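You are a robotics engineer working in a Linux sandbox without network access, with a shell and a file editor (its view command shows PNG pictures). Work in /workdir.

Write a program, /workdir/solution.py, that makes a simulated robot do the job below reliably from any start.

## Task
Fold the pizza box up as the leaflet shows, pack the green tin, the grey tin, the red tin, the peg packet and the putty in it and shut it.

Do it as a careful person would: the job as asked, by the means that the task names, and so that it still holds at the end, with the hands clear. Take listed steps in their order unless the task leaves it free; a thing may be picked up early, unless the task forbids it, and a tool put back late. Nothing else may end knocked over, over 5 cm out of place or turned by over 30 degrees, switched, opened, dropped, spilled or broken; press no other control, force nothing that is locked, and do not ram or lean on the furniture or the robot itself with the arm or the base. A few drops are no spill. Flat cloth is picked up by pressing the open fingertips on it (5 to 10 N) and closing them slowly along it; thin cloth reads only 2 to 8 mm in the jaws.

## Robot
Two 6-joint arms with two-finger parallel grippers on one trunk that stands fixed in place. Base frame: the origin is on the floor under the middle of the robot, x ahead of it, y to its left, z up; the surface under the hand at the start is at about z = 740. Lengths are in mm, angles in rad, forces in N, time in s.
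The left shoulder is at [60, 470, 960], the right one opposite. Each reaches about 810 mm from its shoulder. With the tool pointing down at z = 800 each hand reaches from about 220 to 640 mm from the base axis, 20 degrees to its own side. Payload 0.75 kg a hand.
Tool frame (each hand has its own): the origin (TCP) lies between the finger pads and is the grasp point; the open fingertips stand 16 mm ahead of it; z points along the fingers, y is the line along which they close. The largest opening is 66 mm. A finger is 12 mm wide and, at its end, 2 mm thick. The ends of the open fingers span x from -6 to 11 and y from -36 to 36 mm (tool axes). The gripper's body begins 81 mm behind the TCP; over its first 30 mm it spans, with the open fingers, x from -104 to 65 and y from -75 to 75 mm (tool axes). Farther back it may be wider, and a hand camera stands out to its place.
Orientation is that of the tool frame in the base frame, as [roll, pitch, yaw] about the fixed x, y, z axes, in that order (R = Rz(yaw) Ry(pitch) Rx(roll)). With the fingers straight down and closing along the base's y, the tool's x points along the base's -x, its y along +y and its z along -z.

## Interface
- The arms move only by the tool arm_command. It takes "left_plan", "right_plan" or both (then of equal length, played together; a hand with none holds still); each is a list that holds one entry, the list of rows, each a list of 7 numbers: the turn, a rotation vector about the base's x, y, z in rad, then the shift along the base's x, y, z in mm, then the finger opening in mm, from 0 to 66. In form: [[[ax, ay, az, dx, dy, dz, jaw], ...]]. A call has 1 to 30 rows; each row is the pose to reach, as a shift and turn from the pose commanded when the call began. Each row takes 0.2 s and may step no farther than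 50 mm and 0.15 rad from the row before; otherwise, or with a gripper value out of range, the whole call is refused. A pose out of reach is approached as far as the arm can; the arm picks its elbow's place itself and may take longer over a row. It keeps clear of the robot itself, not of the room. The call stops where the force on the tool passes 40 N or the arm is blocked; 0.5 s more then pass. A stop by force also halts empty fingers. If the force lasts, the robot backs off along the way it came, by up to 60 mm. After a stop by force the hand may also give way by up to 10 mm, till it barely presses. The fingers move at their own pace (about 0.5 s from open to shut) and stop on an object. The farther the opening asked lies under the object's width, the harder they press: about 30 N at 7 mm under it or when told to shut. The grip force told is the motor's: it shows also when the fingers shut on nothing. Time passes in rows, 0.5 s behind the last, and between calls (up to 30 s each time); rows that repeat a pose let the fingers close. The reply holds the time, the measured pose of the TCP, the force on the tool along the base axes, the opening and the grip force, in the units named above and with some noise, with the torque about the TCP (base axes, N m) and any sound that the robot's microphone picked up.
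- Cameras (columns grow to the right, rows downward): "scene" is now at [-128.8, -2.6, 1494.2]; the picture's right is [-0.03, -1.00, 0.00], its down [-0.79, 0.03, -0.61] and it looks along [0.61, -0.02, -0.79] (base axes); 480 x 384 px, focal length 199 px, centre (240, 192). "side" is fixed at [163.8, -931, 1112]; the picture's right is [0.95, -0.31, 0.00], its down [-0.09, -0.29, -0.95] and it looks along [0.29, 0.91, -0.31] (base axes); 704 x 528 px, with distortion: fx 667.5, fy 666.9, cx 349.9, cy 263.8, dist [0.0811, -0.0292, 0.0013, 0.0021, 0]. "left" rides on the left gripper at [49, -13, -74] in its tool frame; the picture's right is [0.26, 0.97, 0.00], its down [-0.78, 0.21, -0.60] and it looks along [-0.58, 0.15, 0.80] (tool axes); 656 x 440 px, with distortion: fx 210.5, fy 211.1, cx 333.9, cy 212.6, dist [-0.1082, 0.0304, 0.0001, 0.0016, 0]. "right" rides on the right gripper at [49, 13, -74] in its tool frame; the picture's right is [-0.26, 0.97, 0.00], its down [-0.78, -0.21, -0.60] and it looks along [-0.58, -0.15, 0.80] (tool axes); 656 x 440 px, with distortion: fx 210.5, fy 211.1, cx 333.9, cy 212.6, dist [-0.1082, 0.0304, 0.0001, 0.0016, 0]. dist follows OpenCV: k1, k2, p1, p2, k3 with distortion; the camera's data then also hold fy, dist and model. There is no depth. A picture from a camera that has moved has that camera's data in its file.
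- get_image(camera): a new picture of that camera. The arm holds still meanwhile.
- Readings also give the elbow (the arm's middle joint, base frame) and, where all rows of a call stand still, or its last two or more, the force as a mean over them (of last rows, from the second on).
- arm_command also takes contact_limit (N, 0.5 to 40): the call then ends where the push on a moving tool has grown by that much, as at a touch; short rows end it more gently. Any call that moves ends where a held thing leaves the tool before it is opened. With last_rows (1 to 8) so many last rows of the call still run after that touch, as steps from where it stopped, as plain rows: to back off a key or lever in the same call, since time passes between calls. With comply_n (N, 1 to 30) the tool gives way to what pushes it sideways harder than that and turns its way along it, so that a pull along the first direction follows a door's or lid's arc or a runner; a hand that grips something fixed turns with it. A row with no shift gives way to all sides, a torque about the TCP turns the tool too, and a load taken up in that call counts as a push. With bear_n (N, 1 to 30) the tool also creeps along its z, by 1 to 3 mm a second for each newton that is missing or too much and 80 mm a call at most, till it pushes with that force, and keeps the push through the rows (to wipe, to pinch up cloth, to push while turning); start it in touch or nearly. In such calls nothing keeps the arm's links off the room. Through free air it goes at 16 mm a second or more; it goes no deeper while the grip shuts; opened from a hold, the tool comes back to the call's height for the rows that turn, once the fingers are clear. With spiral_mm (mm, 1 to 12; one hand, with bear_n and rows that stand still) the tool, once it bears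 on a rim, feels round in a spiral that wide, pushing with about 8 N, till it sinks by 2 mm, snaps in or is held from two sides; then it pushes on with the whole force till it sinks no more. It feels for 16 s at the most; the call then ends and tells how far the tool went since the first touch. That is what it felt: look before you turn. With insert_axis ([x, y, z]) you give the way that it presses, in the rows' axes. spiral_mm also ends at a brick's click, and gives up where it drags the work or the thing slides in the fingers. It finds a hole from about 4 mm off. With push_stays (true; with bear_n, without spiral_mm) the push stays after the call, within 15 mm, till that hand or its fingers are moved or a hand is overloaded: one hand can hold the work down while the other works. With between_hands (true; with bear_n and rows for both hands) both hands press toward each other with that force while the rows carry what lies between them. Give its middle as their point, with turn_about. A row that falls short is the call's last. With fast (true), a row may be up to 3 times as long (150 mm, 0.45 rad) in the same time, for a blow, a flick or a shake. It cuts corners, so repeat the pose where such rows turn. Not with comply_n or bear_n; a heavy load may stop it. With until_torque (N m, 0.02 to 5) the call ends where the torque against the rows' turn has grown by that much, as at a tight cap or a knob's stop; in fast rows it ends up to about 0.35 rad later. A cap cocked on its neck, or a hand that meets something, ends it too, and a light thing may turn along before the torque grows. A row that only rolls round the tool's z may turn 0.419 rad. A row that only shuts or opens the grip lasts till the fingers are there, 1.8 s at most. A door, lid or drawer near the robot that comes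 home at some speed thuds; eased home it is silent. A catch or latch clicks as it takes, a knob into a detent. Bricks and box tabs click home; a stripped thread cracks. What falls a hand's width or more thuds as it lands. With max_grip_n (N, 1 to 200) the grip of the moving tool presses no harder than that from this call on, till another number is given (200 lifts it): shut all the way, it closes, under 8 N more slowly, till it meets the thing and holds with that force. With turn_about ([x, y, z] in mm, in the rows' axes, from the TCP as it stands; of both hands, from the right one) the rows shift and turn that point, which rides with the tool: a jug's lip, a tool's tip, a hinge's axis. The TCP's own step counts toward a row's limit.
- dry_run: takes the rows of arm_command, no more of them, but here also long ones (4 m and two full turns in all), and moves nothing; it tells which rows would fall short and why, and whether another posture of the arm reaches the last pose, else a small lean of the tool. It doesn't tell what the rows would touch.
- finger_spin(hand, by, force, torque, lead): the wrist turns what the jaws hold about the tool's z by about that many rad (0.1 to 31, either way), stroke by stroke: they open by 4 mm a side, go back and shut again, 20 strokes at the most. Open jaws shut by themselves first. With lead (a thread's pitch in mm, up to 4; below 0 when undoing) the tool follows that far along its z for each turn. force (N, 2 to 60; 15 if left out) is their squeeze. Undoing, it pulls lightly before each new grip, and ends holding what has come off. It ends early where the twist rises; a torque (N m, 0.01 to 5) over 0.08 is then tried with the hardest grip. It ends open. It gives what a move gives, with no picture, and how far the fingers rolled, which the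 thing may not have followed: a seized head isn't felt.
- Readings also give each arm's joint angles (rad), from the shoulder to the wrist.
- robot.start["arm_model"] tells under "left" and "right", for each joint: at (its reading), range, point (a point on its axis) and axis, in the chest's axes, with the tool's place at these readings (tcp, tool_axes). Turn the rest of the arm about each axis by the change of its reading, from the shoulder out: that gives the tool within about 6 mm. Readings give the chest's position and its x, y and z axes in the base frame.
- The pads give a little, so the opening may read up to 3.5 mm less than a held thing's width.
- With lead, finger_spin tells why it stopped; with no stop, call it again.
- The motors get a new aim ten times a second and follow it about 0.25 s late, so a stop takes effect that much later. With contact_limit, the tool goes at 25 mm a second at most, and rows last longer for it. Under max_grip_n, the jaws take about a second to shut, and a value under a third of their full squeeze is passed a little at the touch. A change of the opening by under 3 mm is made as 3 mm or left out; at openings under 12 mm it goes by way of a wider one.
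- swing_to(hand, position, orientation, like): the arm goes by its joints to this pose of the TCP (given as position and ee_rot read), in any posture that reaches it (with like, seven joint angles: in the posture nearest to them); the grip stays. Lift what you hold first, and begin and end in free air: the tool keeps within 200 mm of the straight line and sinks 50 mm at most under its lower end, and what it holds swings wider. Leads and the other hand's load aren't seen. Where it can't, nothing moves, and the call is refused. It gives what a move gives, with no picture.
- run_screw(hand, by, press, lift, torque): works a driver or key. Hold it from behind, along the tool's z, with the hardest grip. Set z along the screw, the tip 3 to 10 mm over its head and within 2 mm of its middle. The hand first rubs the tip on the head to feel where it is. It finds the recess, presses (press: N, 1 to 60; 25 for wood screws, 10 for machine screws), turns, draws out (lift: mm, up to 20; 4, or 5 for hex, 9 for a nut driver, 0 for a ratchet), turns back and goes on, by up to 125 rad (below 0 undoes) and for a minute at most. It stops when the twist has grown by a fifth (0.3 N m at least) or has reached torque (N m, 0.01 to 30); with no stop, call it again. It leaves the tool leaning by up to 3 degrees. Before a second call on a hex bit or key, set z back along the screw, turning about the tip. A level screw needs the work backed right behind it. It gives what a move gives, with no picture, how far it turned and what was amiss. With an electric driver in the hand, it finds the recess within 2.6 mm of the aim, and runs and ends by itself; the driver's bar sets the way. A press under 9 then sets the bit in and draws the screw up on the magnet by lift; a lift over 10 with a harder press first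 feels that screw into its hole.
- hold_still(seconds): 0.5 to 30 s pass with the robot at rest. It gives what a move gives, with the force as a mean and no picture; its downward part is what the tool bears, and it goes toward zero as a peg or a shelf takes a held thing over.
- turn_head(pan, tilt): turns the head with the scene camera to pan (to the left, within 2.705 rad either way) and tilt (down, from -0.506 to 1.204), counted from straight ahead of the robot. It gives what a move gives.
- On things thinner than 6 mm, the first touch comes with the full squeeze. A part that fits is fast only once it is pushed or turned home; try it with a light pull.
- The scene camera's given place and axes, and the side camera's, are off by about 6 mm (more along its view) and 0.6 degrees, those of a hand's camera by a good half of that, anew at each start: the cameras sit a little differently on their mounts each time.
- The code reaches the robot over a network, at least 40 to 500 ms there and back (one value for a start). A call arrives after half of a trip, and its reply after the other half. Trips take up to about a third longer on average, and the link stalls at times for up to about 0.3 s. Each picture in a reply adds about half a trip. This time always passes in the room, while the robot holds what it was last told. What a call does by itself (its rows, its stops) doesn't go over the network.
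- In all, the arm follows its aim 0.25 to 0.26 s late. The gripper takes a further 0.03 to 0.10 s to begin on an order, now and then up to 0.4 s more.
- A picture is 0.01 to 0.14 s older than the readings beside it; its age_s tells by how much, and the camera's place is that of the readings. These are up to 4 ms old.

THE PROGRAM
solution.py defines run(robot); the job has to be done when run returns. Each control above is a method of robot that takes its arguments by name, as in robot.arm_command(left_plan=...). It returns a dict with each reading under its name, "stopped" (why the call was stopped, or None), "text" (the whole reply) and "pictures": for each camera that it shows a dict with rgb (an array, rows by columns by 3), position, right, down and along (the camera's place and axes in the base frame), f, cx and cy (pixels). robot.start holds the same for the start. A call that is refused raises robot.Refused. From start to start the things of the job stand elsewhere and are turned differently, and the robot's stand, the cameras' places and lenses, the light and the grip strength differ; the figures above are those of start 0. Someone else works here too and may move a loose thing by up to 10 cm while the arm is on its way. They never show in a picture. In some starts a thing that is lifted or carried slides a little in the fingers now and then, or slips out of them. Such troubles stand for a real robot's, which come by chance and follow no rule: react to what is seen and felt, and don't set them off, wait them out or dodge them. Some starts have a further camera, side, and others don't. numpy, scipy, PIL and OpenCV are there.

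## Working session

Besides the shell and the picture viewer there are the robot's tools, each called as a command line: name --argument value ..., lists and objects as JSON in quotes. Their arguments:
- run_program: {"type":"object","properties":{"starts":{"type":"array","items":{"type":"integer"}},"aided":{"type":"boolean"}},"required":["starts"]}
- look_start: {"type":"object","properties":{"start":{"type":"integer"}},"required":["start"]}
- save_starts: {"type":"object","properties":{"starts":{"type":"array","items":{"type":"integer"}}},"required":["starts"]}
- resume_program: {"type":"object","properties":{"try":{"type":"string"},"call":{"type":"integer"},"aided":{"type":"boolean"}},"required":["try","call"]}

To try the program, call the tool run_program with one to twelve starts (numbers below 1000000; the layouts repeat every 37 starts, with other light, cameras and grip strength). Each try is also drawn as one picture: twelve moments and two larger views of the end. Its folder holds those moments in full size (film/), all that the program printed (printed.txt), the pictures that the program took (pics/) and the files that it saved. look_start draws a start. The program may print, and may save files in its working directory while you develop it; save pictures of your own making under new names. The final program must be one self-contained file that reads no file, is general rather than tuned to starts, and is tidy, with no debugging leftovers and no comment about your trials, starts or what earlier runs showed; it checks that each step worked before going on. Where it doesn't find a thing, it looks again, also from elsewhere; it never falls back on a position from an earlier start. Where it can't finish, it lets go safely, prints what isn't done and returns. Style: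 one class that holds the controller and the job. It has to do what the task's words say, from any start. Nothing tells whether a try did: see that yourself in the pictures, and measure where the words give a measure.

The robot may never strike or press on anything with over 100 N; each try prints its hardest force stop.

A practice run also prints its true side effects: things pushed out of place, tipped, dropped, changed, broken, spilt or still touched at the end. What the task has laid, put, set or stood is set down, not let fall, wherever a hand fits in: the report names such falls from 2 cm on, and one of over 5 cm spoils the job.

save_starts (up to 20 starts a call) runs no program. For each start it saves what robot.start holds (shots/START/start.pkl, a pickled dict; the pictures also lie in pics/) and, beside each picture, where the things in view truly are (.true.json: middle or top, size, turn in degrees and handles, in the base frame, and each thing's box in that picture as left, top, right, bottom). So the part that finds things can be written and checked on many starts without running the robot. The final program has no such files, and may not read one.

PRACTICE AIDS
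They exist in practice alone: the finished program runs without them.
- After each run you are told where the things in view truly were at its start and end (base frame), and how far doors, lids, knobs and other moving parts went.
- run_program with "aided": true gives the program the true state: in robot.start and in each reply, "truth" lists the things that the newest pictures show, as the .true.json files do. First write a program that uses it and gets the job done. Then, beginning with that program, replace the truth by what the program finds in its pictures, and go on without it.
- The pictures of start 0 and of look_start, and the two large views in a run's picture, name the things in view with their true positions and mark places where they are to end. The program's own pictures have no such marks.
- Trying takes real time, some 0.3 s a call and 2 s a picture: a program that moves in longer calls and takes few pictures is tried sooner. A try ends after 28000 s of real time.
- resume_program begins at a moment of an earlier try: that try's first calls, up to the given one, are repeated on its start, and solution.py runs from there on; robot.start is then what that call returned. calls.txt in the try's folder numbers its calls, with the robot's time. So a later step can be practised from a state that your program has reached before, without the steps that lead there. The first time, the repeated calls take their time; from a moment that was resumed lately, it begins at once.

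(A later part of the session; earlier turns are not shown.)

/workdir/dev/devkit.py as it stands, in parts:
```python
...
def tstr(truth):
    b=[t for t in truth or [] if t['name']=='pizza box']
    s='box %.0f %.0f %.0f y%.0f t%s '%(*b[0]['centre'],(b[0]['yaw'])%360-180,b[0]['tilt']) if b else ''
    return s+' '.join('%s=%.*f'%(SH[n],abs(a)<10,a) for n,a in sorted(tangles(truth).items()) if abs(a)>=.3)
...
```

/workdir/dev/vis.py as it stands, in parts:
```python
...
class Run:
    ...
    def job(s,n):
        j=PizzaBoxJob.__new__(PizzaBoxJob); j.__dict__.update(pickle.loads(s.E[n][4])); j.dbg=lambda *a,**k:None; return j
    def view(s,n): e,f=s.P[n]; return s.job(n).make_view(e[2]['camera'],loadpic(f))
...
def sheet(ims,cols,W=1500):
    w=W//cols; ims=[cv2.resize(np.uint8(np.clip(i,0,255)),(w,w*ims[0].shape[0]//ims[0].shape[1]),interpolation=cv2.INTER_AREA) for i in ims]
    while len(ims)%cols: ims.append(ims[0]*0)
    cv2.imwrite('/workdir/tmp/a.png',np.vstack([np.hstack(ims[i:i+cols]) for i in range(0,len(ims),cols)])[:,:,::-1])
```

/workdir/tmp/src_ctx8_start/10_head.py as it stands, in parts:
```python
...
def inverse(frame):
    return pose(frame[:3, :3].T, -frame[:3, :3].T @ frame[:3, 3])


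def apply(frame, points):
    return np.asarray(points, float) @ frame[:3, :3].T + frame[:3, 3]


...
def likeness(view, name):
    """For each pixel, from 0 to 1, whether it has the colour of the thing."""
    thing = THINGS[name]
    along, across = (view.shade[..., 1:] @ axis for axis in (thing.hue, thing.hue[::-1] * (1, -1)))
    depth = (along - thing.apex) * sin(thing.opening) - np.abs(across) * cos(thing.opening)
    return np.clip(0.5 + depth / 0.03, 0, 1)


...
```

```bash
cd /workdir; grep -A22 "STEP 18" runs/062_start17/out.txt | cut -c1-160; grep -h -E "lifted" runs/062_*/out.txt | cut -c1-170
```

```text
== STEP 18 packing the putty
[303] plan putty [ 578.5 -322.2   -0.5] right lean (-5, 0) w 34.0 to [309.4 -52.3   0.5] cost 43 |
[305] glance [ 577.  -326.2   -0.7] 0.22 err [ -3.9  -6.4 -10.2] z 750 tilt 0 |
[309] spot putty [ 579.7 -322.2   -0.5] 0.92 err [-1.2 -2.4  0.2] z 750 tilt 0 |
[309] plan putty [ 579.7 -322.2   -0.5] right lean (-5, 0) w 34.0 to [309.4 -52.3   0.5] cost 41 |
[312] glance [ 579.7 -323.8   -0.5] 0.28 err [-1.2 -3.9 -2.6] z 750 tilt 0 |
[316] spot putty [ 579.8 -323.4    2.6] 0.91 err [-1.1 -3.5 -3.4] z 750 tilt 0 |
[316] plan putty [ 579.8 -323.4    2.6] right lean (0, 0) w 34.0 to [309.4 -52.3   3.7] cost 45 |
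[319] glance [ 576.8 -330.4    2.8] 0.24 err [ -4.1 -10.6   7. ] z 750 tilt 0 |
[323] spot putty [ 578.8 -321.9   -0.5] 0.91 err [-2.1 -2.   0.2] z 750 tilt 0 |
[323] plan putty [ 578.8 -321.9   -0.5] right lean (-5, 0) w 34.0 to [309.4 -52.3   0.5] cost 42 |
[326] glance [ 578.8 -324.6   -0.5] 0.25 err [-2.1 -4.7  0.1] z 750 tilt 0 |
[330] spot putty [ 579.4 -322.     2.6] 0.92 err [-1.5 -2.1 -0.6] z 750 tilt 0 |
[330] plan putty [ 579.4 -322.     2.6] right lean (-5, 0) w 34.0 to [309.4 -52.3   3.7] cost 41 |
[333] glance [ 579.2 -324.4    2.6] 0.28 err [-1.7 -4.5 -3.4] z 750 tilt 0 |
[337] spot putty [ 581.  -323.6    2.7] 0.92 err [ 0.1 -3.7  0.1] z 750 tilt 0 |
Trouble with packing the putty: the putty isn't where it seemed to be
[343] fit 0.91 [345.2 -12.4   0.1] err [ 0.  -1.2 -0.2] front=95(90) NFE=96(90) flap=79(70) FFE=98(90)
[343] plan putty [ 581.  -323.6    2.7] right lean (-5, 0) w 34.0 to [309.2 -52.4   3.7] cost 40 |
[345] glance [ 579.  -323.9    2.6] 0.31 err [-1.9 -4.  -2.6] z 750 tilt 0 |
[349] spot putty [ 578.5 -322.1    2.6] 0.91 err [-2.3 -2.2 -2. ] z 750 tilt 0 |
[349] plan putty [ 578.5 -322.1    2.6] right lean (-5, 0) w 34.0 to [309.2 -52.4   3.7] cost 41 |
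[352] glance [ 578.8 -324.9    2.6] 0.23 err [-2.1 -5.  -2.6] z 750 tilt 0 |
[141] lifted R [103.  -14.9  32.8] e[-1.5 -3.9  0.8] g66 f[21  1  0] L [ 2.2 29.3  5.6] e[-0.5 -2.3  1.6] g0 f[-5 -2 26] | FS=31 box=400 -10 741 y-4 t0
[156] lifted R [-104.9  -11.1   29.7] e[-0.4 -0.  -2.4] g66 f[-20  -2  -2] L [-1.2 32.2  5.4] e[1.6 0.6 1.5] g0 f[13 -3 27] | FFE=-12 FS=87 NS=26 box=402 -9 741 y-3 t0
[82] lifted R [ 99.6 -13.8  31.3] e[-4.9 -2.8 -0.7] g66 f[22  3  0] L [ 2.3 31.6  4.8] e[-0.5 -0.   0.9] g0 f[-5  0 25] | FS=26 box=388 -11 741 y-2 t0
[97] lifted R [-105.1  -11.9   27.5] e[-0.6 -0.9 -4.5] g66 f[-21  -2  -2] L [-0.3 32.3  4.2] e[2.4 0.7 0.2] g0 f[14 -7 26] | FFE=-6 FS=85 NS=22 box=392 -11 741 y-1 t0
[114] lifted R [103.4 -14.5  34.6] e[-1.1 -3.4  2.6] g66 f[22  2  1] L [ 1.8 30.2  5.5] e[-0.9 -1.5  1.6] g0 f[-9  4 30] | FS=33 box=384 -19 741 y2 t0
[129] lifted R [-105.3  -11.1   29.1] e[-0.8 -0.1 -2.9] g66 f[-21  -5  -2] L [-0.8 32.5  5.6] e[1.9 0.9 1.7] g0 f[ 9  0 27] | FFE=-12 FS=87 NS=25 box=387 -18 741 y3 t0
[69] lifted R [100.9 -13.   35.7] e[-3.6 -2.   3.6] g66 f[23  4  0] L [ 1.7 30.   4.7] e[-1.1 -1.6  0.8] g0 f[-3 -4 25] | FS=34 box=386 -16 741 y1 t0
[84] lifted R [-101.   -13.2   30.6] e[ 3.5 -2.2 -1.4] g66 f[-18  -4  -2] L [-0.7 33.1  4.9] e[2.  1.5 1. ] g0 f[11 -2 25] | FFE=-11 FS=86 NS=28 box=391 -14 741 y2 t0
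[94] lifted R [103.  -13.7  33.4] e[-1.5 -2.6  1.4] g66 f[21  2  0] L [ 1.5 31.5  4.6] e[-1.2 -0.1  0.7] g0 f[-5 -2 27] | FS=31 box=391 -16 741 y1 t0
[109] lifted R [-42.4 -30.3  42.4] e[ 62.1 -19.2  10.3] g66 f[ 0  0 -4] L [ 0.6 33.5  4.6] e[3.3 1.9 0.7] g0 f[13 -4 26] | FFE=-10 FS=86 box=397 -13 741 y2 t0
[112] lifted R [-41.1 -32.   41.9] e[ 63.4 -20.9   9.9] g66 f[ 1  1 -4] L [ 1.7 34.3  4.6] e[4.4 2.7 0.7] g0 f[12 -4 26] | NS=0.9 box=398 -12 741 y3 t0
[119] lifted R [-36.9 -35.3  40.9] e[ 67.6 -24.3   8.9] g66 f[-1  0 -4] L [ 0.9 33.9  4.9] e[3.6 2.3 1. ] g0 f[ 6  1 22] | NS=1.1 box=408 -10 741 y6 t0 front=0.6
[145] lifted R [-99.9 -12.3  31.9] e[ 4.6 -1.3 -0.2] g66 f[-19  -5   0] L [ 0.6 35.8  4.6] e[3.4 4.2 0.7] g0 f[ 6  3 26] | NS=29 box=394 -13 741 y4 t0
[103] lifted R [101.3 -13.4  35.2] e[-3.2 -2.3  3.2] g66 f[22  3  1] L [ 3.4 30.9  5.6] e[ 0.7 -0.7  1.7] g0 f[-6  1 26] | FS=34 box=392 -15 741 y-1 t0
[118] lifted R [-104.3  -12.2   30.7] e[ 0.2 -1.1 -1.3] g66 f[-20  -5  -2] L [-0.1 33.   5.4] e[2.6 1.4 1.5] g0 f[ 7  1 26] | FFE=-11 FS=86 NS=27 box=395 -14 741 y-1 t0
[61] lifted R [101.8 -13.5  33.9] e[-2.7 -2.5  1.9] g66 f[21  2  0] L [ 2.9 33.4  5.3] e[0.1 1.8 1.4] g0 f[-5 -2 26] | FS=31 box=386 -15 741 y1 t0
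[76] lifted R [-103.5  -12.3   29.4] e[ 1.  -1.3 -2.6] g66 f[-19  -4  -3] L [ 3.4 34.   5. ] e[6.1 2.4 1.1] g0 f[ 8  0 25] | FFE=-10 FS=86 NS=25 box=390 -12 741 y2 t0
[102] lifted R [42.3 22.6 17.9] e[-62.2  33.7 -14.1] g66 f[ 9  6 -4] L [ 4.  31.6  4.9] e[ 1.3 -0.   1. ] g0 f[-4 -1 22] | box=388 -15 741 y0 t0
[109] lifted R [38.2 22.2 15.4] e[-66.3  33.2 -16.6] g66 f[ 9  6 -4] L [ 3.1 30.8  4.9] e[ 0.4 -0.8  1. ] g0 f[-3 -1 18] | box=386 -15 741 y0 t0 front=0.6
[112] lifted R [33.6 22.8 13.3] e[-70.9  33.9 -18.7] g66 f[ 6  7 -4] L [-0.7 31.1  4.8] e[-3.4 -0.5  0.9] g0 f[-6  3 24] | box=378 -15 741 y-3 t0 front=0.9
[132] lifted R [100.2 -13.4  35.2] e[-4.3 -2.4  3.1] g66 f[20  0  0] L [ 1.4 31.1  4.6] e[-1.3 -0.5  0.7] g0 f[-6  0 29] | FS=35 box=378 -15 741 y-4 t0
[157] lifted R [-44.6 -27.3  40.7] e[ 59.9 -16.3   8.7] g66 f[-1  0 -3] L [-0.3 32.8  4.8] e[2.5 1.2 0.9] g0 f[ 7 -1 21] | NS=0.8 box=401 -12 741 y1 t0
[160] lifted R [-93.2 -15.9  28.5] e[11.3 -4.9 -3.6] g66 f[-18  -3  -3] L [ 3.  36.7  4.7] e[5.8 5.1 0.8] g0 f[ 7  1 23] | NS=25 box=407 -8 741 y3 t0
[86] lifted R [102.1 -14.   33.1] e[-2.4 -3.   1.1] g66 f[20  1 -1] L [ 0.5 30.7  4.5] e[-2.3 -0.9  0.6] g0 f[-6 -2 25] | FS=31 box=381 -14 741 y-1 t0
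[105] lifted R [-45.2 -27.5  41. ] e[ 59.3 -16.5   9. ] g64 f[ 0  0 -4] L [-1.9 31.5  4.8] e[ 0.9 -0.1  0.9] g0 f[ 8 -2 22] | FFE=-11 FS=86 NS=0.6 box=390 -11 741 y1 t0 f
[108] lifted R [-38.9 -31.7  39.5] e[ 65.6 -20.7   7.4] g64 f[ 0  0 -3] L [ 2.8 35.4  4.7] e[5.5 3.8 0.8] g0 f[ 8 -1 23] | NS=1 box=398 -7 741 y4 t0 front=0.7
[111] lifted R [-32.3 -36.   39.3] e[ 72.2 -25.    7.3] g66 f[ 0  0 -4] L [ 5.5 37.8  4.7] e[8.3 6.2 0.8] g0 f[10  0 22] | NS=0 box=403 -4 741 y5 t0 front=0.9
[137] lifted R [-101.   -13.4   30.9] e[ 3.5 -2.4 -1.1] g66 f[-19  -5  -2] L [ 0.4 34.3  4.3] e[3.1 2.7 0.4] g0 f[ 7  2 26] | NS=27 box=399 -13 741 y4 t0 front=0.7
[93] lifted R [104.3 -13.8  35. ] e[-0.2 -2.8  3. ] g66 f[21  2  0] L [ 2.4 31.   4.5] e[-0.3 -0.6  0.6] g0 f[-4 -3 27] | FS=33 box=391 -9 741 y-1 t0
[108] lifted R [-102.3  -10.6   32.2] e[2.2 0.4 0.2] g66 f[-20  -4  -1] L [-0.7 33.4  4.4] e[2.1 1.8 0.5] g0 f[11 -2 27] | FFE=-10 FS=86 NS=29 box=394 -7 741 y0 t0
[104] lifted R [102.4 -13.2  34.5] e[-2.1 -2.2  2.4] g66 f[22  1  0] L [ 2.9 30.   4.8] e[ 0.2 -1.6  0.9] g0 f[-5 -2 27] | FS=32 box=384 -16 741 y-2 t0
[119] lifted R [-104.1  -10.3   31.5] e[ 0.4  0.7 -0.5] g66 f[-20  -3   0] L [-0.1 32.9  4.8] e[2.6 1.3 0.9] g0 f[12 -4 24] | FFE=-10 FS=86 NS=27 box=386 -15 741 y-1 t0
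[95] lifted R [41.2 22.9 16.6] e[-63.3  33.9 -15.5] g66 f[ 7  8 -4] L [ 2.6 31.1  5.2] e[-0.2 -0.5  1.3] g0 f[-6  0 23] | box=377 -12 741 y1 t0 front=1
[102] lifted R [37.5 22.7 14.3] e[-67.   33.7 -17.7] g66 f[ 8  8 -3] L [ 2.9 31.5  5.3] e[ 0.1 -0.1  1.4] g0 f[-4 -1 20] | box=375 -12 741 y1 t0 front=0.6
[105] lifted R [ 96.8 -18.4  21.2] e[ -7.7  -7.4 -10.9] g66 f[25  3 -4] L [-1.7 30.2  5.3] e[-4.5 -1.4  1.4] g0 f[-9  2 26] | FS=14 box=368 -13 741 y-2 t0 front=0.8
[125] lifted R [102.4 -12.5  35.3] e[-2.  -1.5  3.3] g66 f[20  0  0] L [ 2.2 31.3  5.3] e[-0.5 -0.3  1.4] g0 f[-6  0 28] | FS=32 box=368 -13 741 y-3 t0 front=0.8
[146] lifted R [-102.5  -11.5   30.5] e[ 2.  -0.5 -1.6] g66 f[-19  -4  -2] L [ 0.5 34.3  5.3] e[3.3 2.7 1.4] g0 f[ 8  1 26] | NS=26 box=391 -9 741 y1 t0 front=0.7
```

```bash
cd /workdir; cat > tmp/q.py <<'E'
from vis import *
for nm,ns in (('15',[78]),('18',[109,115]),('37',[98,153]),('38',[101]),('8',[91,98]),('2',[61,76])):
  R=Run('062_start'+nm)
  for n in ns:
    for k in (n-1,n):
        e=R.E[k]; j=R.job(k); j.reply=e[3]; o=[]
        for h in HANDS:
            T=inverse(j.box())@j.tip(h); o+=[h[0],T[:3,3],np.round(e[3][h+'_wrist_force'])]
        c=apply(T,[(sx*5.3,sy*j.gap('right')/2,0) for sx in(-1,1) for sy in(-1,1)]); c=c[np.argsort(-np.abs(c[:,0]))[:2]]; c=c[c[:,2].argmin()]
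        print(nm,k,*o,'corner',c,tstr(e[3]['truth']))
print(R.E[61][3]['text'][:0], Run('062_start15').E[78][3]['text'][:400])
E
./py tmp/q.py
```

```text
15 77 l [ 3.4 31.   4.3] [-4. -3. 24.] r [117.3 -13.2   6.9] [14.  4.  6.] corner [148.9 -22.2   0.9] box 395 -13 741 y0 t0 
15 78 l [ 5.3 31.1  7.2] [1. 1. 1.] r [109.5 -12.6  11.6] [-8. -4.  3.] corner [141.  -21.3   5. ] box 391 -12 741 y-1 t0 FS=1.3
18 108 l [-2.1 30.8  4.6] [13. -6. 24.] r [-112.9   -9.6    7.5] [-9. -0. -1.] corner [-144.5  -18.6    1.2] box 392 -16 741 y1 t0 FFE=-10 FS=86
18 109 l [ 0.6 33.5  4.6] [13. -4. 26.] r [-42.4 -30.3  42.4] [-0.  0. -4.] corner [-74.4 -34.8  34.1] box 397 -13 741 y2 t0 FFE=-10 FS=86 front=0.3
18 114 l [ 1.5 34.5  4.6] [10. -4. 25.] r [-105.2  -12.6    7.9] [-6. -0. -1.] corner [-136.8  -21.1    1.3] box 398 -12 741 y3 t0 FFE=-10 FS=86 front=0.5 NS=0.8
18 115 l [ 4.6 35.5  6.9] [1. 1. 2.] r [-99.2 -14.5   9.8] [-0.  0.  0.] corner [-130.9  -22.5    2.9] box 408 -9 741 y6 t0 FFE=-10 FS=86 front=0.6 NFE=0.3 NS=1.1
37 97 l [ 3.1 31.6  4.4] [-5. -2. 25.] r [113.  -11.6   5.2] [ 3. -3.  9.] corner [144.6 -20.4  -1.1] box 392 -16 741 y1 t0 
37 98 l [ 4.5 31.3  7.1] [ 1. -0.  1.] r [108.  -11.7   8.3] [-6. -6.  3.] corner [139.6 -20.4   1.7] box 388 -15 741 y0 t0 FS=1.1
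37 152 l [-2.9 32.   4.3] [ 9. -2. 24.] r [-114.6  -10.9    6.3] [-9. -2.  0.] corner [-146.1  -20.     0. ] box 393 -15 741 y-2 t0 FFE=-10 FS=86 NBE=0.4 NS=0.4
37 153 l [ 0.1 33.4  6.8] [-1.  0.  1.] r [-105.6  -12.1   12. ] [-1.  1.  2.] corner [-137.3  -20.5    5.5] box 402 -12 741 y1 t0 FFE=-10 FS=86 front=0.4 NBE=0.4 NS=0.8
38 100 l [-2.6 30.4  4.5] [12. -5. 24.] r [-114.6  -10.7    7.3] [-9. -4.  0.] corner [-145.6  -19.9    1. ] box 382 -14 741 y-1 t0 FFE=-11 FS=86 NS=0.5
38 101 l [-2.1 30.9  6.5] [0. 0. 1.] r [-108.3  -11.5    8.1] [1. 1. 1.] corner [-138.7  -20.1    1.6] box 390 -11 741 y1 t0 FFE=-11 FS=86 front=0.5 NFE=0.3 NS=0.6
8 90 l [ 1.9 31.1  5. ] [-7. -1. 28.] r [114.1 -12.3   6.9] [ 2. -4.  8.] corner [145.7 -21.1   0.7] box 381 -13 741 y2 t0 
8 91 l [ 2.6 32.3  5.6] [-1.  1. -0.] r [109.4 -11.4  10.3] [-4. -4.  2.] corner [140.9 -20.2   3.8] box 377 -12 741 y1 t0 FS=1.2 front=0.5
8 97 l [ 2.6 31.2  5.2] [-6. -1. 24.] r [115.8 -12.4   7. ] [14.  3.  6.] corner [147.4 -21.6   0.8] box 377 -12 741 y1 t0 front=0.5
8 98 l [ 1.7 31.1  5.1] [0. 1. 2.] r [106.5 -12.6  12.6] [-8. -6.  2.] corner [137.9 -21.3   5.7] box 375 -12 741 y1 t0 FS=1.1 front=0.7
2 60 l [ 4.3 33.3  5.1] [-4. -4. 25.] r [114.9 -11.2   6.2] [15.  4.  6.] corner [146.5 -20.3   0. ] box 388 -15 741 y1 t0 
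2 61 l [ 2.9 33.4  5.3] [-5. -2. 26.] r [101.8 -13.5  33.9] [21.  2. -0.] corner [133.4 -22.3  27.5] box 386 -15 741 y1 t0 FS=31
2 75 l [-0.1 30.7  4.9] [ 9. -3. 27.] r [-113.7  -11.2    7.9] [-10.  -5.   2.] corner [-145.2  -20.6    1.5] box 386 -15 741 y1 t0 FFE=-9.8 FS=86 NS=0.5
2 76 l [ 3.4 34.   5. ] [ 8.  0. 25.] r [-103.5  -12.3   29.4] [-19.  -4.  -3.] corner [-135.1  -20.9   23. ] box 390 -12 741 y2 t0 FFE=-9.8 FS=86 NS=24
 time: 139.8
left_position: [396.2, 21.9, 764.3]
left_ee_rot: [2.721, 0.367, 1.084]
left_wrist_force: [1.1, 0.8, 0.6]
left_wrist_torque: [0.01, 0.05, -0.07]
left_finger_gap: 0.0
left_grasp_force: 0.1
left_joint angles: [0.874, 0.73, 0.0, 1.613, 0.515, 0.304, -1.559]
left_elbow: [216.9, 283.0, 1143.9]
right_position: [507.1, -32.3, 766.5]
right_ee_rot: [3.041, 0.567, -1.743]
right_wrist_force: [-7.9
```

```bash
cd /workdir; grep -A32 "def fold_side" runs/058_start5/built.py | cut -c1-170;  grep -A12 "def pry_up" runs/058_start5/built.py | cut -c1-170; grep -h -E "lifted|!!|side stands" runs/058_*/out.txt | grep -v "inner=" | cut -c1-150
```

```text
    def fold_side(self, s):
        out = np.array([s, 0.0, 0.0])
        crease = np.array([s * SIDE_U, -20.0, 0.0])
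        holder, lifter = tool(-90, -10 * s, 28), turn_deg(UP, -8 * s) @ tool(90, 6 * s, -32)
        spot = (-25 * s, 28)

        def arc(radius, angle, inward=0.0, onward=0.0, sink=1.0, jaw=OPEN):
            return self.on_flap(crease, out, radius, angle, lifter, jaw, inward, onward, sink)

        name = "far side" if s > 0 else "near side"
        self.begin_fold(name)
        self.travel({"left": stop([*spot, 10], holder, finger=UP), "right": arc(62, 0, sink=-8)})
        self.hold_down("left", spot, holder, (6 * s, 0), 26)
        self.pry_up("right", name, arc, 53, 19, 9.5)
        self.move({"right": [arc(62, 0, 0, -2), arc(53, 0, 1, -2), arc(53, 0, 6, -2)]}, 20)
        self.move({"right": [arc(53, a, n, 3, sink=9) for a, n in ((20, 7), (32, 6), (45, 5), (60, 3), (75, 1))]}, 40)
        self.dbg("75", "right")
        self.move({"right": [arc(43, a, 0, f, jaw=36) for a, f in ((90, 3), (110, 3), (130, 3), (139, 7))]}, 40)
        self.robot.hold_still(seconds=15)
        self.dbg("135", "left", "right")
        self.move({"right": [arc(43, a, jaw=36) for a in (135, 110, 85, 72)] + [arc(85, 80, jaw=36)]}, 50)
        self.angles[name] = 84
        self.let_up("left")
        self.check_fold(name, 76)

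    def fold_ear(self, s, hand):
        e, other = HANDS[hand], "left" if hand == "right" else "right"
        side = "far" if s > 0 else "near"
        name = f"{side} {'front' if e > 0 else 'back'} ear"
        holder, spot = tool(0, 0, -20), (0, -75)

        def at(angle, jaw, height=36):
            spin = turn_deg(UP, s * e * angle)
    def pry_up(self, hand, name, arc, width, inward, onward):
        """Press a fingertip against the edge of a panel that lies flat and lift it by friction,
        so far that it no longer springs back to the table."""
        for firm in (1, 1.1, 1.25) if self.angles[name] < 8 else ():
            self.move({hand: [arc(width + 9, 0, 0, -2), arc(width, 0, 2, -2.5), arc(width, 0, 7, -2.5)]}, 20)
            self.move({hand: [arc(width - 1, angle, firm * inward * a, onward * b) for angle, a, b in (
                (0, 1, -0.1), (10, 1, 0.75), (20, 0.95, 1), (31, 0.9, 1))]}, 45)
            self.dbg("lifted", "right", "left")
            held = np.hypot(*self.lag(hand)[:2]) < 14
            self.move({hand: [arc(width - 1, 24, inward / 2, onward / 3), arc(width - 1, 14, 2, -1)] * int(held)
                       + [arc(width + 7, 14 if held else 36), arc(width + 11, 14), arc(width + 9, 0, sink=-4)]}, 60)
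            if held:
                return
[76] lifted R [103.5 -13.8  36.3] e[-1.  -2.8  4.3] g66 f[19  0  1] L [-26.8  21.    5.2] e[-1.4 -2.4  0.8] g0 f[-7 -1 30] | FS=34 box=396 -20 741 y-2
  !! call 91 stopped: stopped in row 6 (left hand): the force on the tool passed its limit at 40 N (the readings are from after the stop); the command
[95] lifted R [-44.8 -27.6  40.8] e[ 59.6 -16.6   8.8] g66 f[-1  1 -4] L [25.2 23.1  5.5] e[-0.3 -0.3  1. ] g0 f[ 5 -1 26] | FBE=-5 FFE=-5 FS=85 box=4
[98] lifted R [-94.5 -13.3  30.6] e[10.  -2.3 -1.5] g66 f[-19  -1  -2] L [30.5 27.7  5.1] e[5.1 4.4 0.6] g1 f[ 8  0 25] | FS=84 NS=26 box=409 -18 741 
Trouble with the near side: the near side stands at only 8 degrees
[118] lifted R [-95.2 -10.5  38.6] e[9.3 0.6 6.5] g66 f[-17  -4   4] L [27.1 23.   4.9] e[ 1.6 -0.3  0.4] g0 f[10 -6 26] | NS=47 box=409 -16 741 y-1 t
[95] lifted R [103.  -14.8  35.6] e[-1.5 -3.7  3.5] g66 f[20  1  0] L [-26.9  22.3   4.9] e[-1.5 -1.   0.5] g0 f[-6  0 29] | FS=34 box=390 -5 741 y-1 
[110] lifted R [-105.2  -12.8   29.1] e[-0.7 -1.8 -2.9] g66 f[-20  -3  -1] L [25.8 24.4  5. ] e[0.4 1.1 0.6] g0 f[11 -3 26] | FFE=-1.1 FS=84 NS=25 box
  !! call 398 stopped: stopped in row 9 (left hand): the held thing left the tool; the commanded pose is now the measured one
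[91] lifted R [103.5 -14.4  37.1] e[-1.  -3.4  5. ] g66 f[21  0  1] L [-25.7  23.2   5.5] e[-0.3 -0.2  1.1] g0 f[-6  2 31] | FS=35 box=392 -17 741 y-1
[106] lifted R [-103.8   -9.9   32.4] e[0.7 1.1 0.4] g66 f[-20  -4   0] L [28.5 25.1  5.4] e[3.1 1.7 1. ] g0 f[ 8 -1 27] | FFE=-1.1 FS=84 NS=29 box=39
  !! call 347 stopped: stopped in row 8 (left hand): the held thing left the tool; the commanded pose is now the measured one
  !! call 95 stopped: stopped in row 8 (left hand): the force on the tool passed its limit at 40 N (the readings are from after the stop); the command
[99] lifted R [40.2 24.5 17.9] e[-64.3  35.5 -14.1] g66 f[ 9  7 -5] L [-24.   22.8   4.9] e[ 1.5 -0.5  0.4] g0 f[-3 -4 23] | box=386 -14 741 y0 t0
[102] lifted R [100.  -16.1  32.1] e[-4.5 -5.   0.1] g66 f[23  2  0] L [-25.7  22.6   5.1] e[-0.3 -0.7  0.6] g0 f[-4 -2 24] | FS=29 box=384 -15 741 y-
[117] lifted R [-100.6   -9.6   35.2] e[3.9 1.4 3.2] g66 f[-20  -5   1] L [28.3 26.   4.4] e[ 2.8  2.7 -0. ] g0 f[ 8  0 25] | FFE=-0.9 FS=83 NS=33 box
[47] lifted R [101.9 -14.7  36.4] e[-2.6 -3.7  4.4] g66 f[21  2  1] L [-25.7  23.4   5.7] e[-0.3  0.1  1.3] g0 f[-6  1 28] | FS=34 box=385 -16 741 y1 
[62] lifted R [-105.3  -13.3   27.3] e[-0.8 -2.3 -4.7] g66 f[-21  -5  -4] L [27.3 26.5  5.3] e[1.9 3.2 0.9] g0 f[ 8 -1 26] | FFE=-3.0 FS=84 NS=23 box=
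[102] lifted R [-21.  -39.4   2.6] e[-1.2  0.6  0.1] g0 f[-2 -3 30] L [ -3.8 150.1  61.7] e[ -8.8 -20.2   3.2] g40 f[ 0  1 -4] | NBE=-1.1 NFE=88 NS=83
[97] lifted R [105.  -16.1  34.5] e[ 0.5 -5.1  2.5] g66 f[19  0  0] L [-25.4  24.3   5.8] e[0.1 1.  1.3] g0 f[-6  1 29] | FS=30 box=388 -16 741 y1 t0
[112] lifted R [-102.5  -11.3   32.8] e[ 2.  -0.3  0.8] g66 f[-20  -4   0] L [30.2 25.8  5.6] e[4.8 2.5 1.2] g0 f[ 8  1 25] | FFE=-1.1 FS=84 NS=29 box
  !! call 344 stopped: stopped in row 6 (right hand): the held thing left the tool; the commanded pose is now the measured one
  !! call 372 stopped: stopped in row 8 (left hand): the held thing left the tool; the commanded pose is now the measured one
[112] lifted R [102.9 -13.5  35.4] e[-1.6 -2.5  3.4] g66 f[22  2  0] L [-26.1  23.5   5.2] e[-0.6  0.2  0.8] g0 f[-6 -2 28] | FS=33 box=395 -17 741 y-
  !! call 126 stopped: stopped in row 8 (left hand): the force on the tool passed its limit at 40 N (the readings are from after the stop); the comman
[130] lifted R [-96.1 -12.6  32.9] e[ 8.4 -1.6  0.9] g66 f[-17  -3  -1] L [29.9 26.6  5.4] e[4.5 3.3 1. ] g1 f[11 -4 22] | FFE=-3.1 FS=84 NS=30 box=40
[94] lifted R [103.4 -13.1  33.2] e[-1.1 -2.1  1.2] g66 f[21  2 -1] L [-26.4  23.4   5.5] e[-0.9  0.1  1.1] g0 f[-4 -1 28] | FS=32 box=386 -16 741 y1 
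  !! call 109 stopped: stopped in row 6 (left hand): the force on the tool passed its limit at 40 N (the readings are from after the stop); the comman
[113] lifted R [-46.7 -28.5  42.3] e[ 57.8 -17.5  10.2] g66 f[-1  0 -3] L [28.  23.8  5.7] e[2.6 0.4 1.3] g0 f[ 9 -4 25] | FBE=-4.0 FFE=-4.0 FS=84 box
  !! call 116 stopped: stopped in row 6 (left hand): the force on the tool passed its limit at 40 N (the readings are from after the stop); the comman
[120] lifted R [-43.1 -31.5  40.9] e[ 61.4 -20.5   8.8] g66 f[ 0  0 -4] L [30.8 26.   5.5] e[5.4 2.7 1.1] g0 f[ 3  3 21] | box=398 -13 741 y3 t0
[123] lifted R [-82.  -18.9  31.1] e[22.5 -7.9 -0.9] g66 f[-15  -2  -2] L [36.7 30.5  5.6] e[11.2  7.2  1.1] g1 f[ 6  2 19] | NS=29 box=409 -10 741 y6
Trouble with the near side: the near side stands at only 10 degrees
[186] lifted R [-19.3 -41.1   2. ] e[ 0.5 -1.1 -0.4] g0 f[ 2 -2 29] L [ -2.8 151.4  61.2] e[ -7.8 -18.9   2.8] g39 f[ 0  0 -4] | NFE=89 NS=85 box=391 
[87] lifted R [103.1 -14.3  35.5] e[-1.4 -3.3  3.5] g66 f[21  4  1] L [-25.6  22.3   5.6] e[-0.1 -1.1  1.2] g0 f[-4 -4 29] | FS=32 box=381 -15 741 y2 
[102] lifted R [-105.3  -11.3   29.3] e[-0.8 -0.3 -2.8] g66 f[-21  -5  -2] L [28.5 24.7  5.6] e[3.  1.4 1.2] g0 f[10 -2 26] | FFE=-4.2 FS=85 NS=25 box
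  !! call 258 stopped: stopped in row 23 (right hand): the held thing left the tool; the commanded pose is now the measured one
[99] lifted R [102.  -13.4  34.2] e[-2.5 -2.4  2.1] g66 f[22  4  1] L [-26.9  22.    5.6] e[-1.5 -1.3  1.2] g0 f[-4 -3 28] | FS=32 box=394 -8 741 y-1 
[114] lifted R [-106.1  -11.6   27.6] e[-1.6 -0.6 -4.5] g66 f[-21  -4  -3] L [29.7 24.5  5.5] e[4.2 1.2 1. ] g0 f[14 -7 25] | FFE=-1.2 FS=84 NS=23 box
[154] lifted R [-18.7 -39.2   2.6] e[1.1 0.8 0.2] g0 f[ 1  0 26] L [ -5.7 148.7  61.5] e[-10.7 -21.6   3.1] g39 f[ 1 -1 -3] | FS=84 NFE=89 NS=83 front
```

```bash
cd /workdir; cat > tmp/q.py <<'E'
from vis import *
ims=[]
for nm,n,name in (('17',305,'putty'),('14',58,'peg packet'),('14',45,'red tin')):
    R=Run('062_start'+nm); v=R.view(n); ims+=[v.colour,np.dstack([likeness(v,name)*255]*3)]
sheet(ims,2,1200)
E
./py tmp/q.py; grep -h "glance" runs/062_*/out.txt | awk '{for(i=1;i<=NF;i++) if($i=="err") print $(i-1)}' | sort -n | awk '{printf "%s ",$1}'
```

```text
0.09 0.22 0.22 0.22 0.23 0.23 0.24 0.25 0.25 0.25 0.27 0.27 0.28 0.28 0.28 0.28 0.28 0.29 0.29 0.29 0.30 0.31 0.32 0.34 0.36 0.38 0.40 0.44 0.50 0.52 0.56 0.61 0.61 0.61 0.62 0.63 0.65 0.65 0.66 0.67 0.68 0.69 0.70 0.72 0.73 0.73 0.75 0.75 0.75 0.76 0.76 0.77 0.77 0.78 0.79 0.80 0.80 0.80 0.81 0.82 0.83 0.83 0.83 0.83 0.84 0.84 0.85 0.86 0.86 0.87 0.87 0.88 0.88 0.89 0.90 0.90 0.90 0.91 0.91 0.91 0.92 0.92 0.92 0.92 0.92 0.92 0.92 0.92 0.93 0.93 0.93 0.93 0.93 0.93 0.93 0.93 0.93 0.93 0.93 0.94 0.94 0.94 0.94 0.94 0.94 0.94 0.94 0.94 0.94 0.94 0.95 0.95 0.95 0.95 0.95 0.96 0.96 0.96 0.96 0.96 0.96 0.96 0.96 0.96 0.97 0.97 0.97 0.97 0.97 0.97 0.97 0.97 0.97 0.97 0.98 0.98 0.98 0.98 0.98 0.98 0.98 0.98 0.98 0.98 0.99 1.00 1.00 1.01 1.01 1.02 1.03 1.03 1.04 1.05 1.05 1.05 1.05 1.05 1.06 1.06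 1.08 1.08 1.09 1.10 1.10 1.10 1.10 1.10 1.11 1.11 1.12 1.12 1.12 1.13 1.14 1.15 1.16 1.16 1.16 1.16 1.18 1.20 1.20 1.21 1.21 1.23 1.24 1.27 1.27 1.30 1.30 1.34 1.37 1.38 1.44 
```

View /workdir/tmp/a.png

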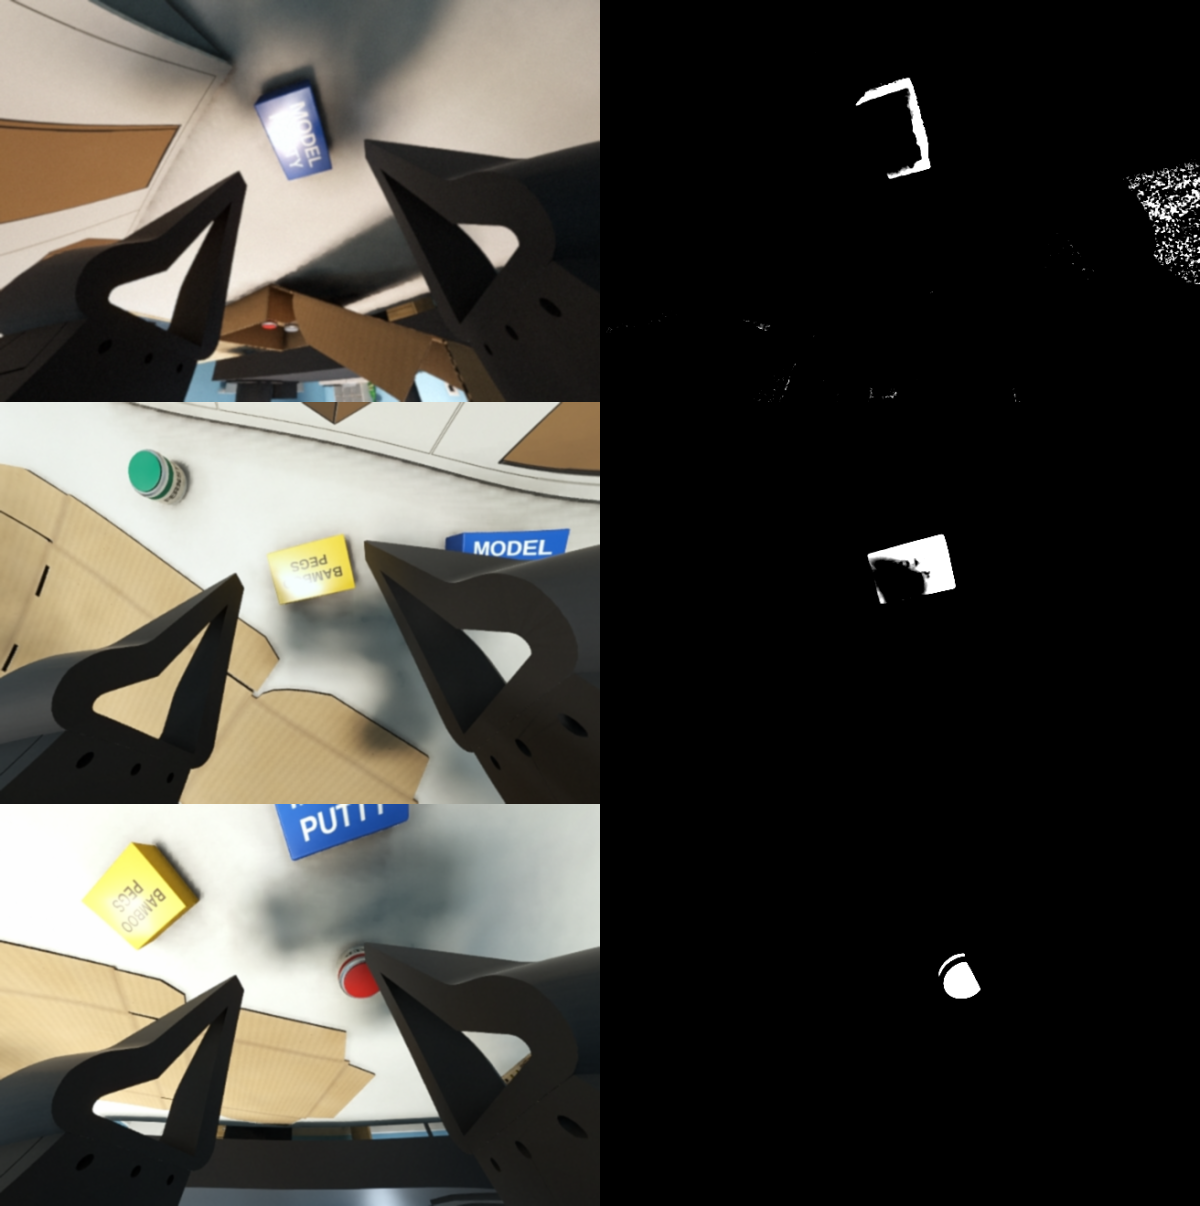

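```bash
cd /workdir; cat > tmp/q.py <<'E'
import re,glob,numpy as np
rows=[]
for f in glob.glob('runs/05[4-9]_*/out.txt')+glob.glob('runs/062_*/out.txt'):
    for l in open(f):
        m=re.match(r'\[(\d+)\] (glance|spot \w+ ?\w*) \[(.*?)\] (\S+) err \[(.*?)\] z (\d+)',l)
        if m:
            e=np.array(m[5].split(),float); rows.append((float(m[4]),np.hypot(*e[:2]),abs(e[2]),m[2],f[5:17],m[1],m[6]))
print(len(rows))
for r in sorted(rows):
    if (r[1]>5 or r[2]>7) and not '062_start17' in r[4]: print('%.2f %.1f %.0f'%r[:3],*r[3:])
sp=[r for r in rows if r[3]!='glance']; print(np.percentile([r[0] for r in sp],[0,1,5,20]),np.percentile([r[1] for r in sp],[50,90,99,100]))
print([ (r[0],round(r[1]),r[4],r[5],r[6]) for r in sorted(rows) if r[0]<.62 and not '062_start17' in r[4]])
E
python3 tmp/q.py
```

```text
925
0.00 66.5 0 glance 058_start7/o 331 752
0.00 71.6 21 glance 056_start4/o 32 750
0.09 73.1 0 glance 062_start18/ 341 752
0.11 121.0 0 glance 058_start2/o 262 752
0.22 5.2 1 glance 062_start2/o 320 753
0.22 31.3 88 glance 062_start18/ 393 753
0.35 9.5 31 glance 056_start3/o 331 753
0.36 10.9 84 glance 062_start14/ 61 749
0.42 6.0 0 glance 058_start10/ 328 752
0.44 137.1 0 glance 058_start2/o 259 752
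0.61 7.3 2 glance 062_start14/ 67 749
0.67 11.6 46 glance 062_start15/ 316 752
0.68 13.6 48 glance 062_start14/ 58 749
0.70 11.8 24 glance 056_start1/o 353 753
0.72 6.0 2 glance 058_start5/o 325 749
0.76 5.4 0 spot grey tin 058_start5/o 92 752
0.79 6.0 0 spot grey tin 056_start0/o 93 752
0.85 5.8 0 glance 056_start0/o 298 752
0.87 5.1 0 spot grey tin 058_start2/o 266 752
0.87 5.7 0 spot grey tin 058_start5/o 71 752
0.93 5.1 2 spot putty 062_start18/ 405 753
0.99 5.5 2 spot peg packet 062_start18/ 75 749
0.99 5.6 2 spot putty 056_start2/o 30 750
0.99 5.6 2 spot putty 058_start2/o 30 750
0.99 5.6 4 spot putty 062_start2/o 44 750
1.00 5.0 0 spot peg packet 062_start19/ 34 749
1.00 5.1 2 spot peg packet 058_start2/o 30 749
1.00 5.2 1 spot putty 056_start5/o 82 750
1.00 5.5 4 spot peg packet 056_start2/o 30 749
1.00 5.5 5 spot peg packet 056_start1/o 84 749
1.00 5.6 1 spot putty 056_start5/o 66 750
1.00 5.7 0 spot peg packet 058_start2/o 42 749
1.00 5.8 1 spot peg packet 056_start2/o 43 749
1.00 5.9 2 spot peg packet 056_start1/o 64 749
1.00 6.7 3 spot peg packet 062_start2/o 44 749
1.00 7.2 2 spot peg packet 062_start2/o 56 749
1.00 8.6 0 spot peg packet 058_start5/o 71 749
1.00 8.8 1 spot peg packet 056_start5/o 66 749
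1.00 9.6 2 spot peg packet 056_start5/o 82 749
1.17 5.6 0 spot green tin 056_start0/o 93 752
[0.72   0.7586 0.81   0.942 ] [2.25610283 4.0119653  7.40418347 9.61873173]
[(0.0, 66, '058_start7/o', '331', '752'), (0.0, 72, '056_start4/o', '32', '750'), (0.09, 73, '062_start18/', '341', '752'), (0.11, 121, '058_start2/o', '262', '752'), (0.22, 5, '062_start2/o', '320', '753'), (0.22, 31, '062_start18/', '393', '753'), (0.25, 3, '058_start11/', '378', '753'), (0.34, 1, '062_start19/', '371', '753'), (0.35, 9, '056_start3/o', '331', '753'), (0.36, 11, '062_start14/', '61', '749'), (0.38, 1, '062_start18/', '332', '755'), (0.4, 3, '062_start14/', '45', '752'), (0.42, 6, '058_start10/', '328', '752'), (0.44, 2, '056_start3/o', '32', '750'), (0.44, 3, '062_start38/', '38', '750'), (0.44, 137, '058_start2/o', '259', '752'), (0.47, 1, '058_start11/', '337', '752'), (0.5, 3, '062_start19/', '36', '749'), (0.52, 2, '062_start15/', '309', '749'), (0.56, 3, '058_start10/', '337', '755'), (0.56, 3, '062_start14/', '87', '749'), (0.58, 0, '056_start7/o', '340', '755'), (0.58, 1, '058_start6/o', '72', '752'), (0.59, 2, '056_start1/o', '33', '750'), (0.59, 4, '058_start5/o', '68', '749'), (0.61, 2, '062_start8/o', '366', '752'), (0.61, 2, '062_start6/o', '309', '755'), (0.61, 7, '062_start14/', '67', '749')]
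```

```bash
cd /workdir; for d in 0,-8,0 0,-26,0 12,-26,4 12,-26,-4 0,-41,0 -12,-26,4 12,0,4 12,0,-4; do echo "-- $d"; HB=25 V=b python3 dev/dry2.py "[0]" 2 13 $d 2>&1 | grep -v ^layout | cut -c1-170; done
```

```text
-- 0,-8,0
   the far side both hands 24.81 L mount R rail [[41.0, -13.0, 30.0]]
   the near side both hands 24.81 L mount R rail [[-41.0, -13.0, 30.0]]
   the near front ear both hands 23.02 L mount R rail [[-75.0, 64.0, 36.0]]
   the front wall both hands 17.22 L rail R rail [[5.0, 58.0, 57.0]]
   the near back ear both hands 23.04 L rail R mount [[-66.0, -73.0, 36.0]]
   the far wing right flap 0.36 rail [  59. -265.  112.]
   the near wing right flap 0.84 fingertop [ -52. -269.  105.]
-- 0,-26,0
SETBACK 0 the far front ear a pose is out of reach
   the far side both hands 24.81 L mount R rail [[41.0, -13.0, 30.0]]
   the near side both hands 24.81 L mount R rail [[-41.0, -13.0, 30.0]]
   the far front ear left slack -0.41 [0.8 1.3 0.2 0.  1.6 1.9] [77. 62. 36.]
   the near front ear both hands 23.02 L mount R rail [[-75.0, 64.0, 36.0]]
   the front wall both hands 17.22 L rail R rail [[5.0, 58.0, 57.0]]
   the near back ear both hands 23.04 L rail R mount [[-66.0, -73.0, 36.0]]
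   the far wing right flap 0.36 rail [  59. -265.  112.]
   the near wing right flap 0.84 fingertop [ -52. -269.  105.]
-- 12,-26,4
SETBACK 0 laying the blank out no hand gets at the putty
SETBACK 0 the far front ear a pose is out of reach
   the far side both hands 24.81 L mount R rail [[41.0, -13.0, 30.0]]
   the near side both hands 24.81 L mount R rail [[-41.0, -13.0, 30.0]]
   the far front ear left slack -0.41 [0.8 1.3 0.2 0.  1.6 1.9] [77. 62. 36.]
   the near front ear both hands 23.02 L mount R rail [[-75.0, 64.0, 36.0]]
   the front wall left slack -0.04 [ 0.9  1.1  0.6 -0.1  1.6  1. ] [ 5. 58. 57.]
   the front wall both hands 17.22 L rail R rail [[5.0, 58.0, 57.0]]
   the near back ear both hands 23.04 L rail R mount [[-66.0, -73.0, 36.0]]
   the far wing right slack -0.05 [-0.2  1.2  0.6  1.   2.1  2.8] [ 124. -368.  137.]
   the far wing right leaflet -1.07 body [ 124. -275.   92.]
   the far wing right flap 0.36 rail [  59. -265.  112.]
   the near wing right flap 0.84 fingertop [ -52. -269.  105.]
-- 12,-26,-4
SETBACK 0 the far front ear a pose is out of reach
   the far side both hands 24.81 L mount R rail [[41.0, -13.0, 30.0]]
   the near side both hands 24.81 L mount R rail [[-41.0, -13.0, 30.0]]
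   the far front ear left slack -0.24 [ 0.7  1.2  0.4 -0.   1.5 -1.2] [104. 128.  36.]
   the near front ear both hands 23.02 L mount R rail [[-75.0, 64.0, 36.0]]
   the front wall left slack -0.10 [ 0.9  1.1  0.5 -0.1  1.6  0.9] [ 5. 58. 57.]
   the front wall both hands 17.22 L rail R rail [[5.0, 58.0, 57.0]]
   the near back ear both hands 23.04 L rail R mount [[-66.0, -73.0, 36.0]]
   the far wing right flap 0.36 rail [  59. -265.  112.]
   the near wing right stand 5.30 rail [-124. -272.   99.]
   the near wing right flap 0.84 fingertop [ -52. -269.  105.]
-- 0,-41,0
SETBACK 0 the far front ear a pose is out of reach
   the far side both hands 24.81 L mount R rail [[41.0, -13.0, 30.0]]
   the near side both hands 24.81 L mount R rail [[-41.0, -13.0, 30.0]]
   the far front ear left slack -0.41 [0.8 1.3 0.2 0.  1.6 1.5] [68. 70. 36.]
   the near front ear both hands 23.02 L mount R rail [[-75.0, 64.0, 36.0]]
   the front wall left slack -0.18 [ 1.   1.2  0.4 -0.1  1.6  1. ] [ 5. 58. 57.]
   the front wall both hands 17.22 L rail R rail [[5.0, 58.0, 57.0]]
   the near back ear both hands 23.04 L rail R mount [[-66.0, -73.0, 36.0]]
   the far wing right flap 0.36 rail [  59. -265.  112.]
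   the near wing right flap 0.84 fingertop [ -52. -269.  105.]
-- -12,-26,4
   the far side both hands 24.81 L mount R rail [[41.0, -13.0, 30.0]]
   the near side right stand 5.41 rail [-122.  -11.    8.]
   the near side both hands 24.81 L mount R rail [[-41.0, -13.0, 30.0]]
   the near front ear both hands 23.02 L mount R rail [[-75.0, 64.0, 36.0]]
   the front wall both hands 17.22 L rail R rail [[5.0, 58.0, 57.0]]
   the near back ear both hands 23.04 L rail R mount [[-66.0, -73.0, 36.0]]
   the far wing right flap 0.36 rail [  59. -265.  112.]
   the near wing right flap 0.84 fingertop [ -52. -269.  105.]
-- 12,0,4
SETBACK 0 laying the blank out no hand gets at the putty
   the far side right slack -0.07 [ 0.6  1.2  0.6  0.6  1.1 -1.1] [122. -11.   5.]
   the far side both hands 24.81 L mount R rail [[41.0, -13.0, 30.0]]
   the near side both hands 24.81 L mount R rail [[-41.0, -13.0, 30.0]]
   the near front ear both hands 23.02 L mount R rail [[-75.0, 64.0, 36.0]]
   the front wall both hands 17.22 L rail R rail [[5.0, 58.0, 57.0]]
   the near back ear both hands 23.04 L rail R mount [[-66.0, -73.0, 36.0]]
   the far wing right leaflet -1.07 body [ 124. -275.   92.]
   the far wing right flap 0.36 rail [  59. -265.  112.]
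   the near wing right flap 0.84 fingertop [ -52. -269.  105.]
-- 12,0,-4
SETBACK 0 the far front ear a pose is out of reach
   the far side both hands 24.81 L mount R rail [[41.0, -13.0, 30.0]]
   the near side both hands 24.81 L mount R rail [[-41.0, -13.0, 30.0]]
   the far front ear left slack -0.26 [0.8 1.2 0.4 0.  1.5 1.8] [77. 62. 36.]
   the near front ear both hands 23.02 L mount R rail [[-75.0, 64.0, 36.0]]
   the front wall both hands 17.22 L rail R rail [[5.0, 58.0, 57.0]]
   the near back ear both hands 23.04 L rail R mount [[-66.0, -73.0, 36.0]]
   the far wing right flap 0.36 rail [  59. -265.  112.]
   the near wing right stand 5.30 rail [-124. -272.   99.]
   the near wing right flap 0.84 fingertop [ -52. -269.  105.]
```

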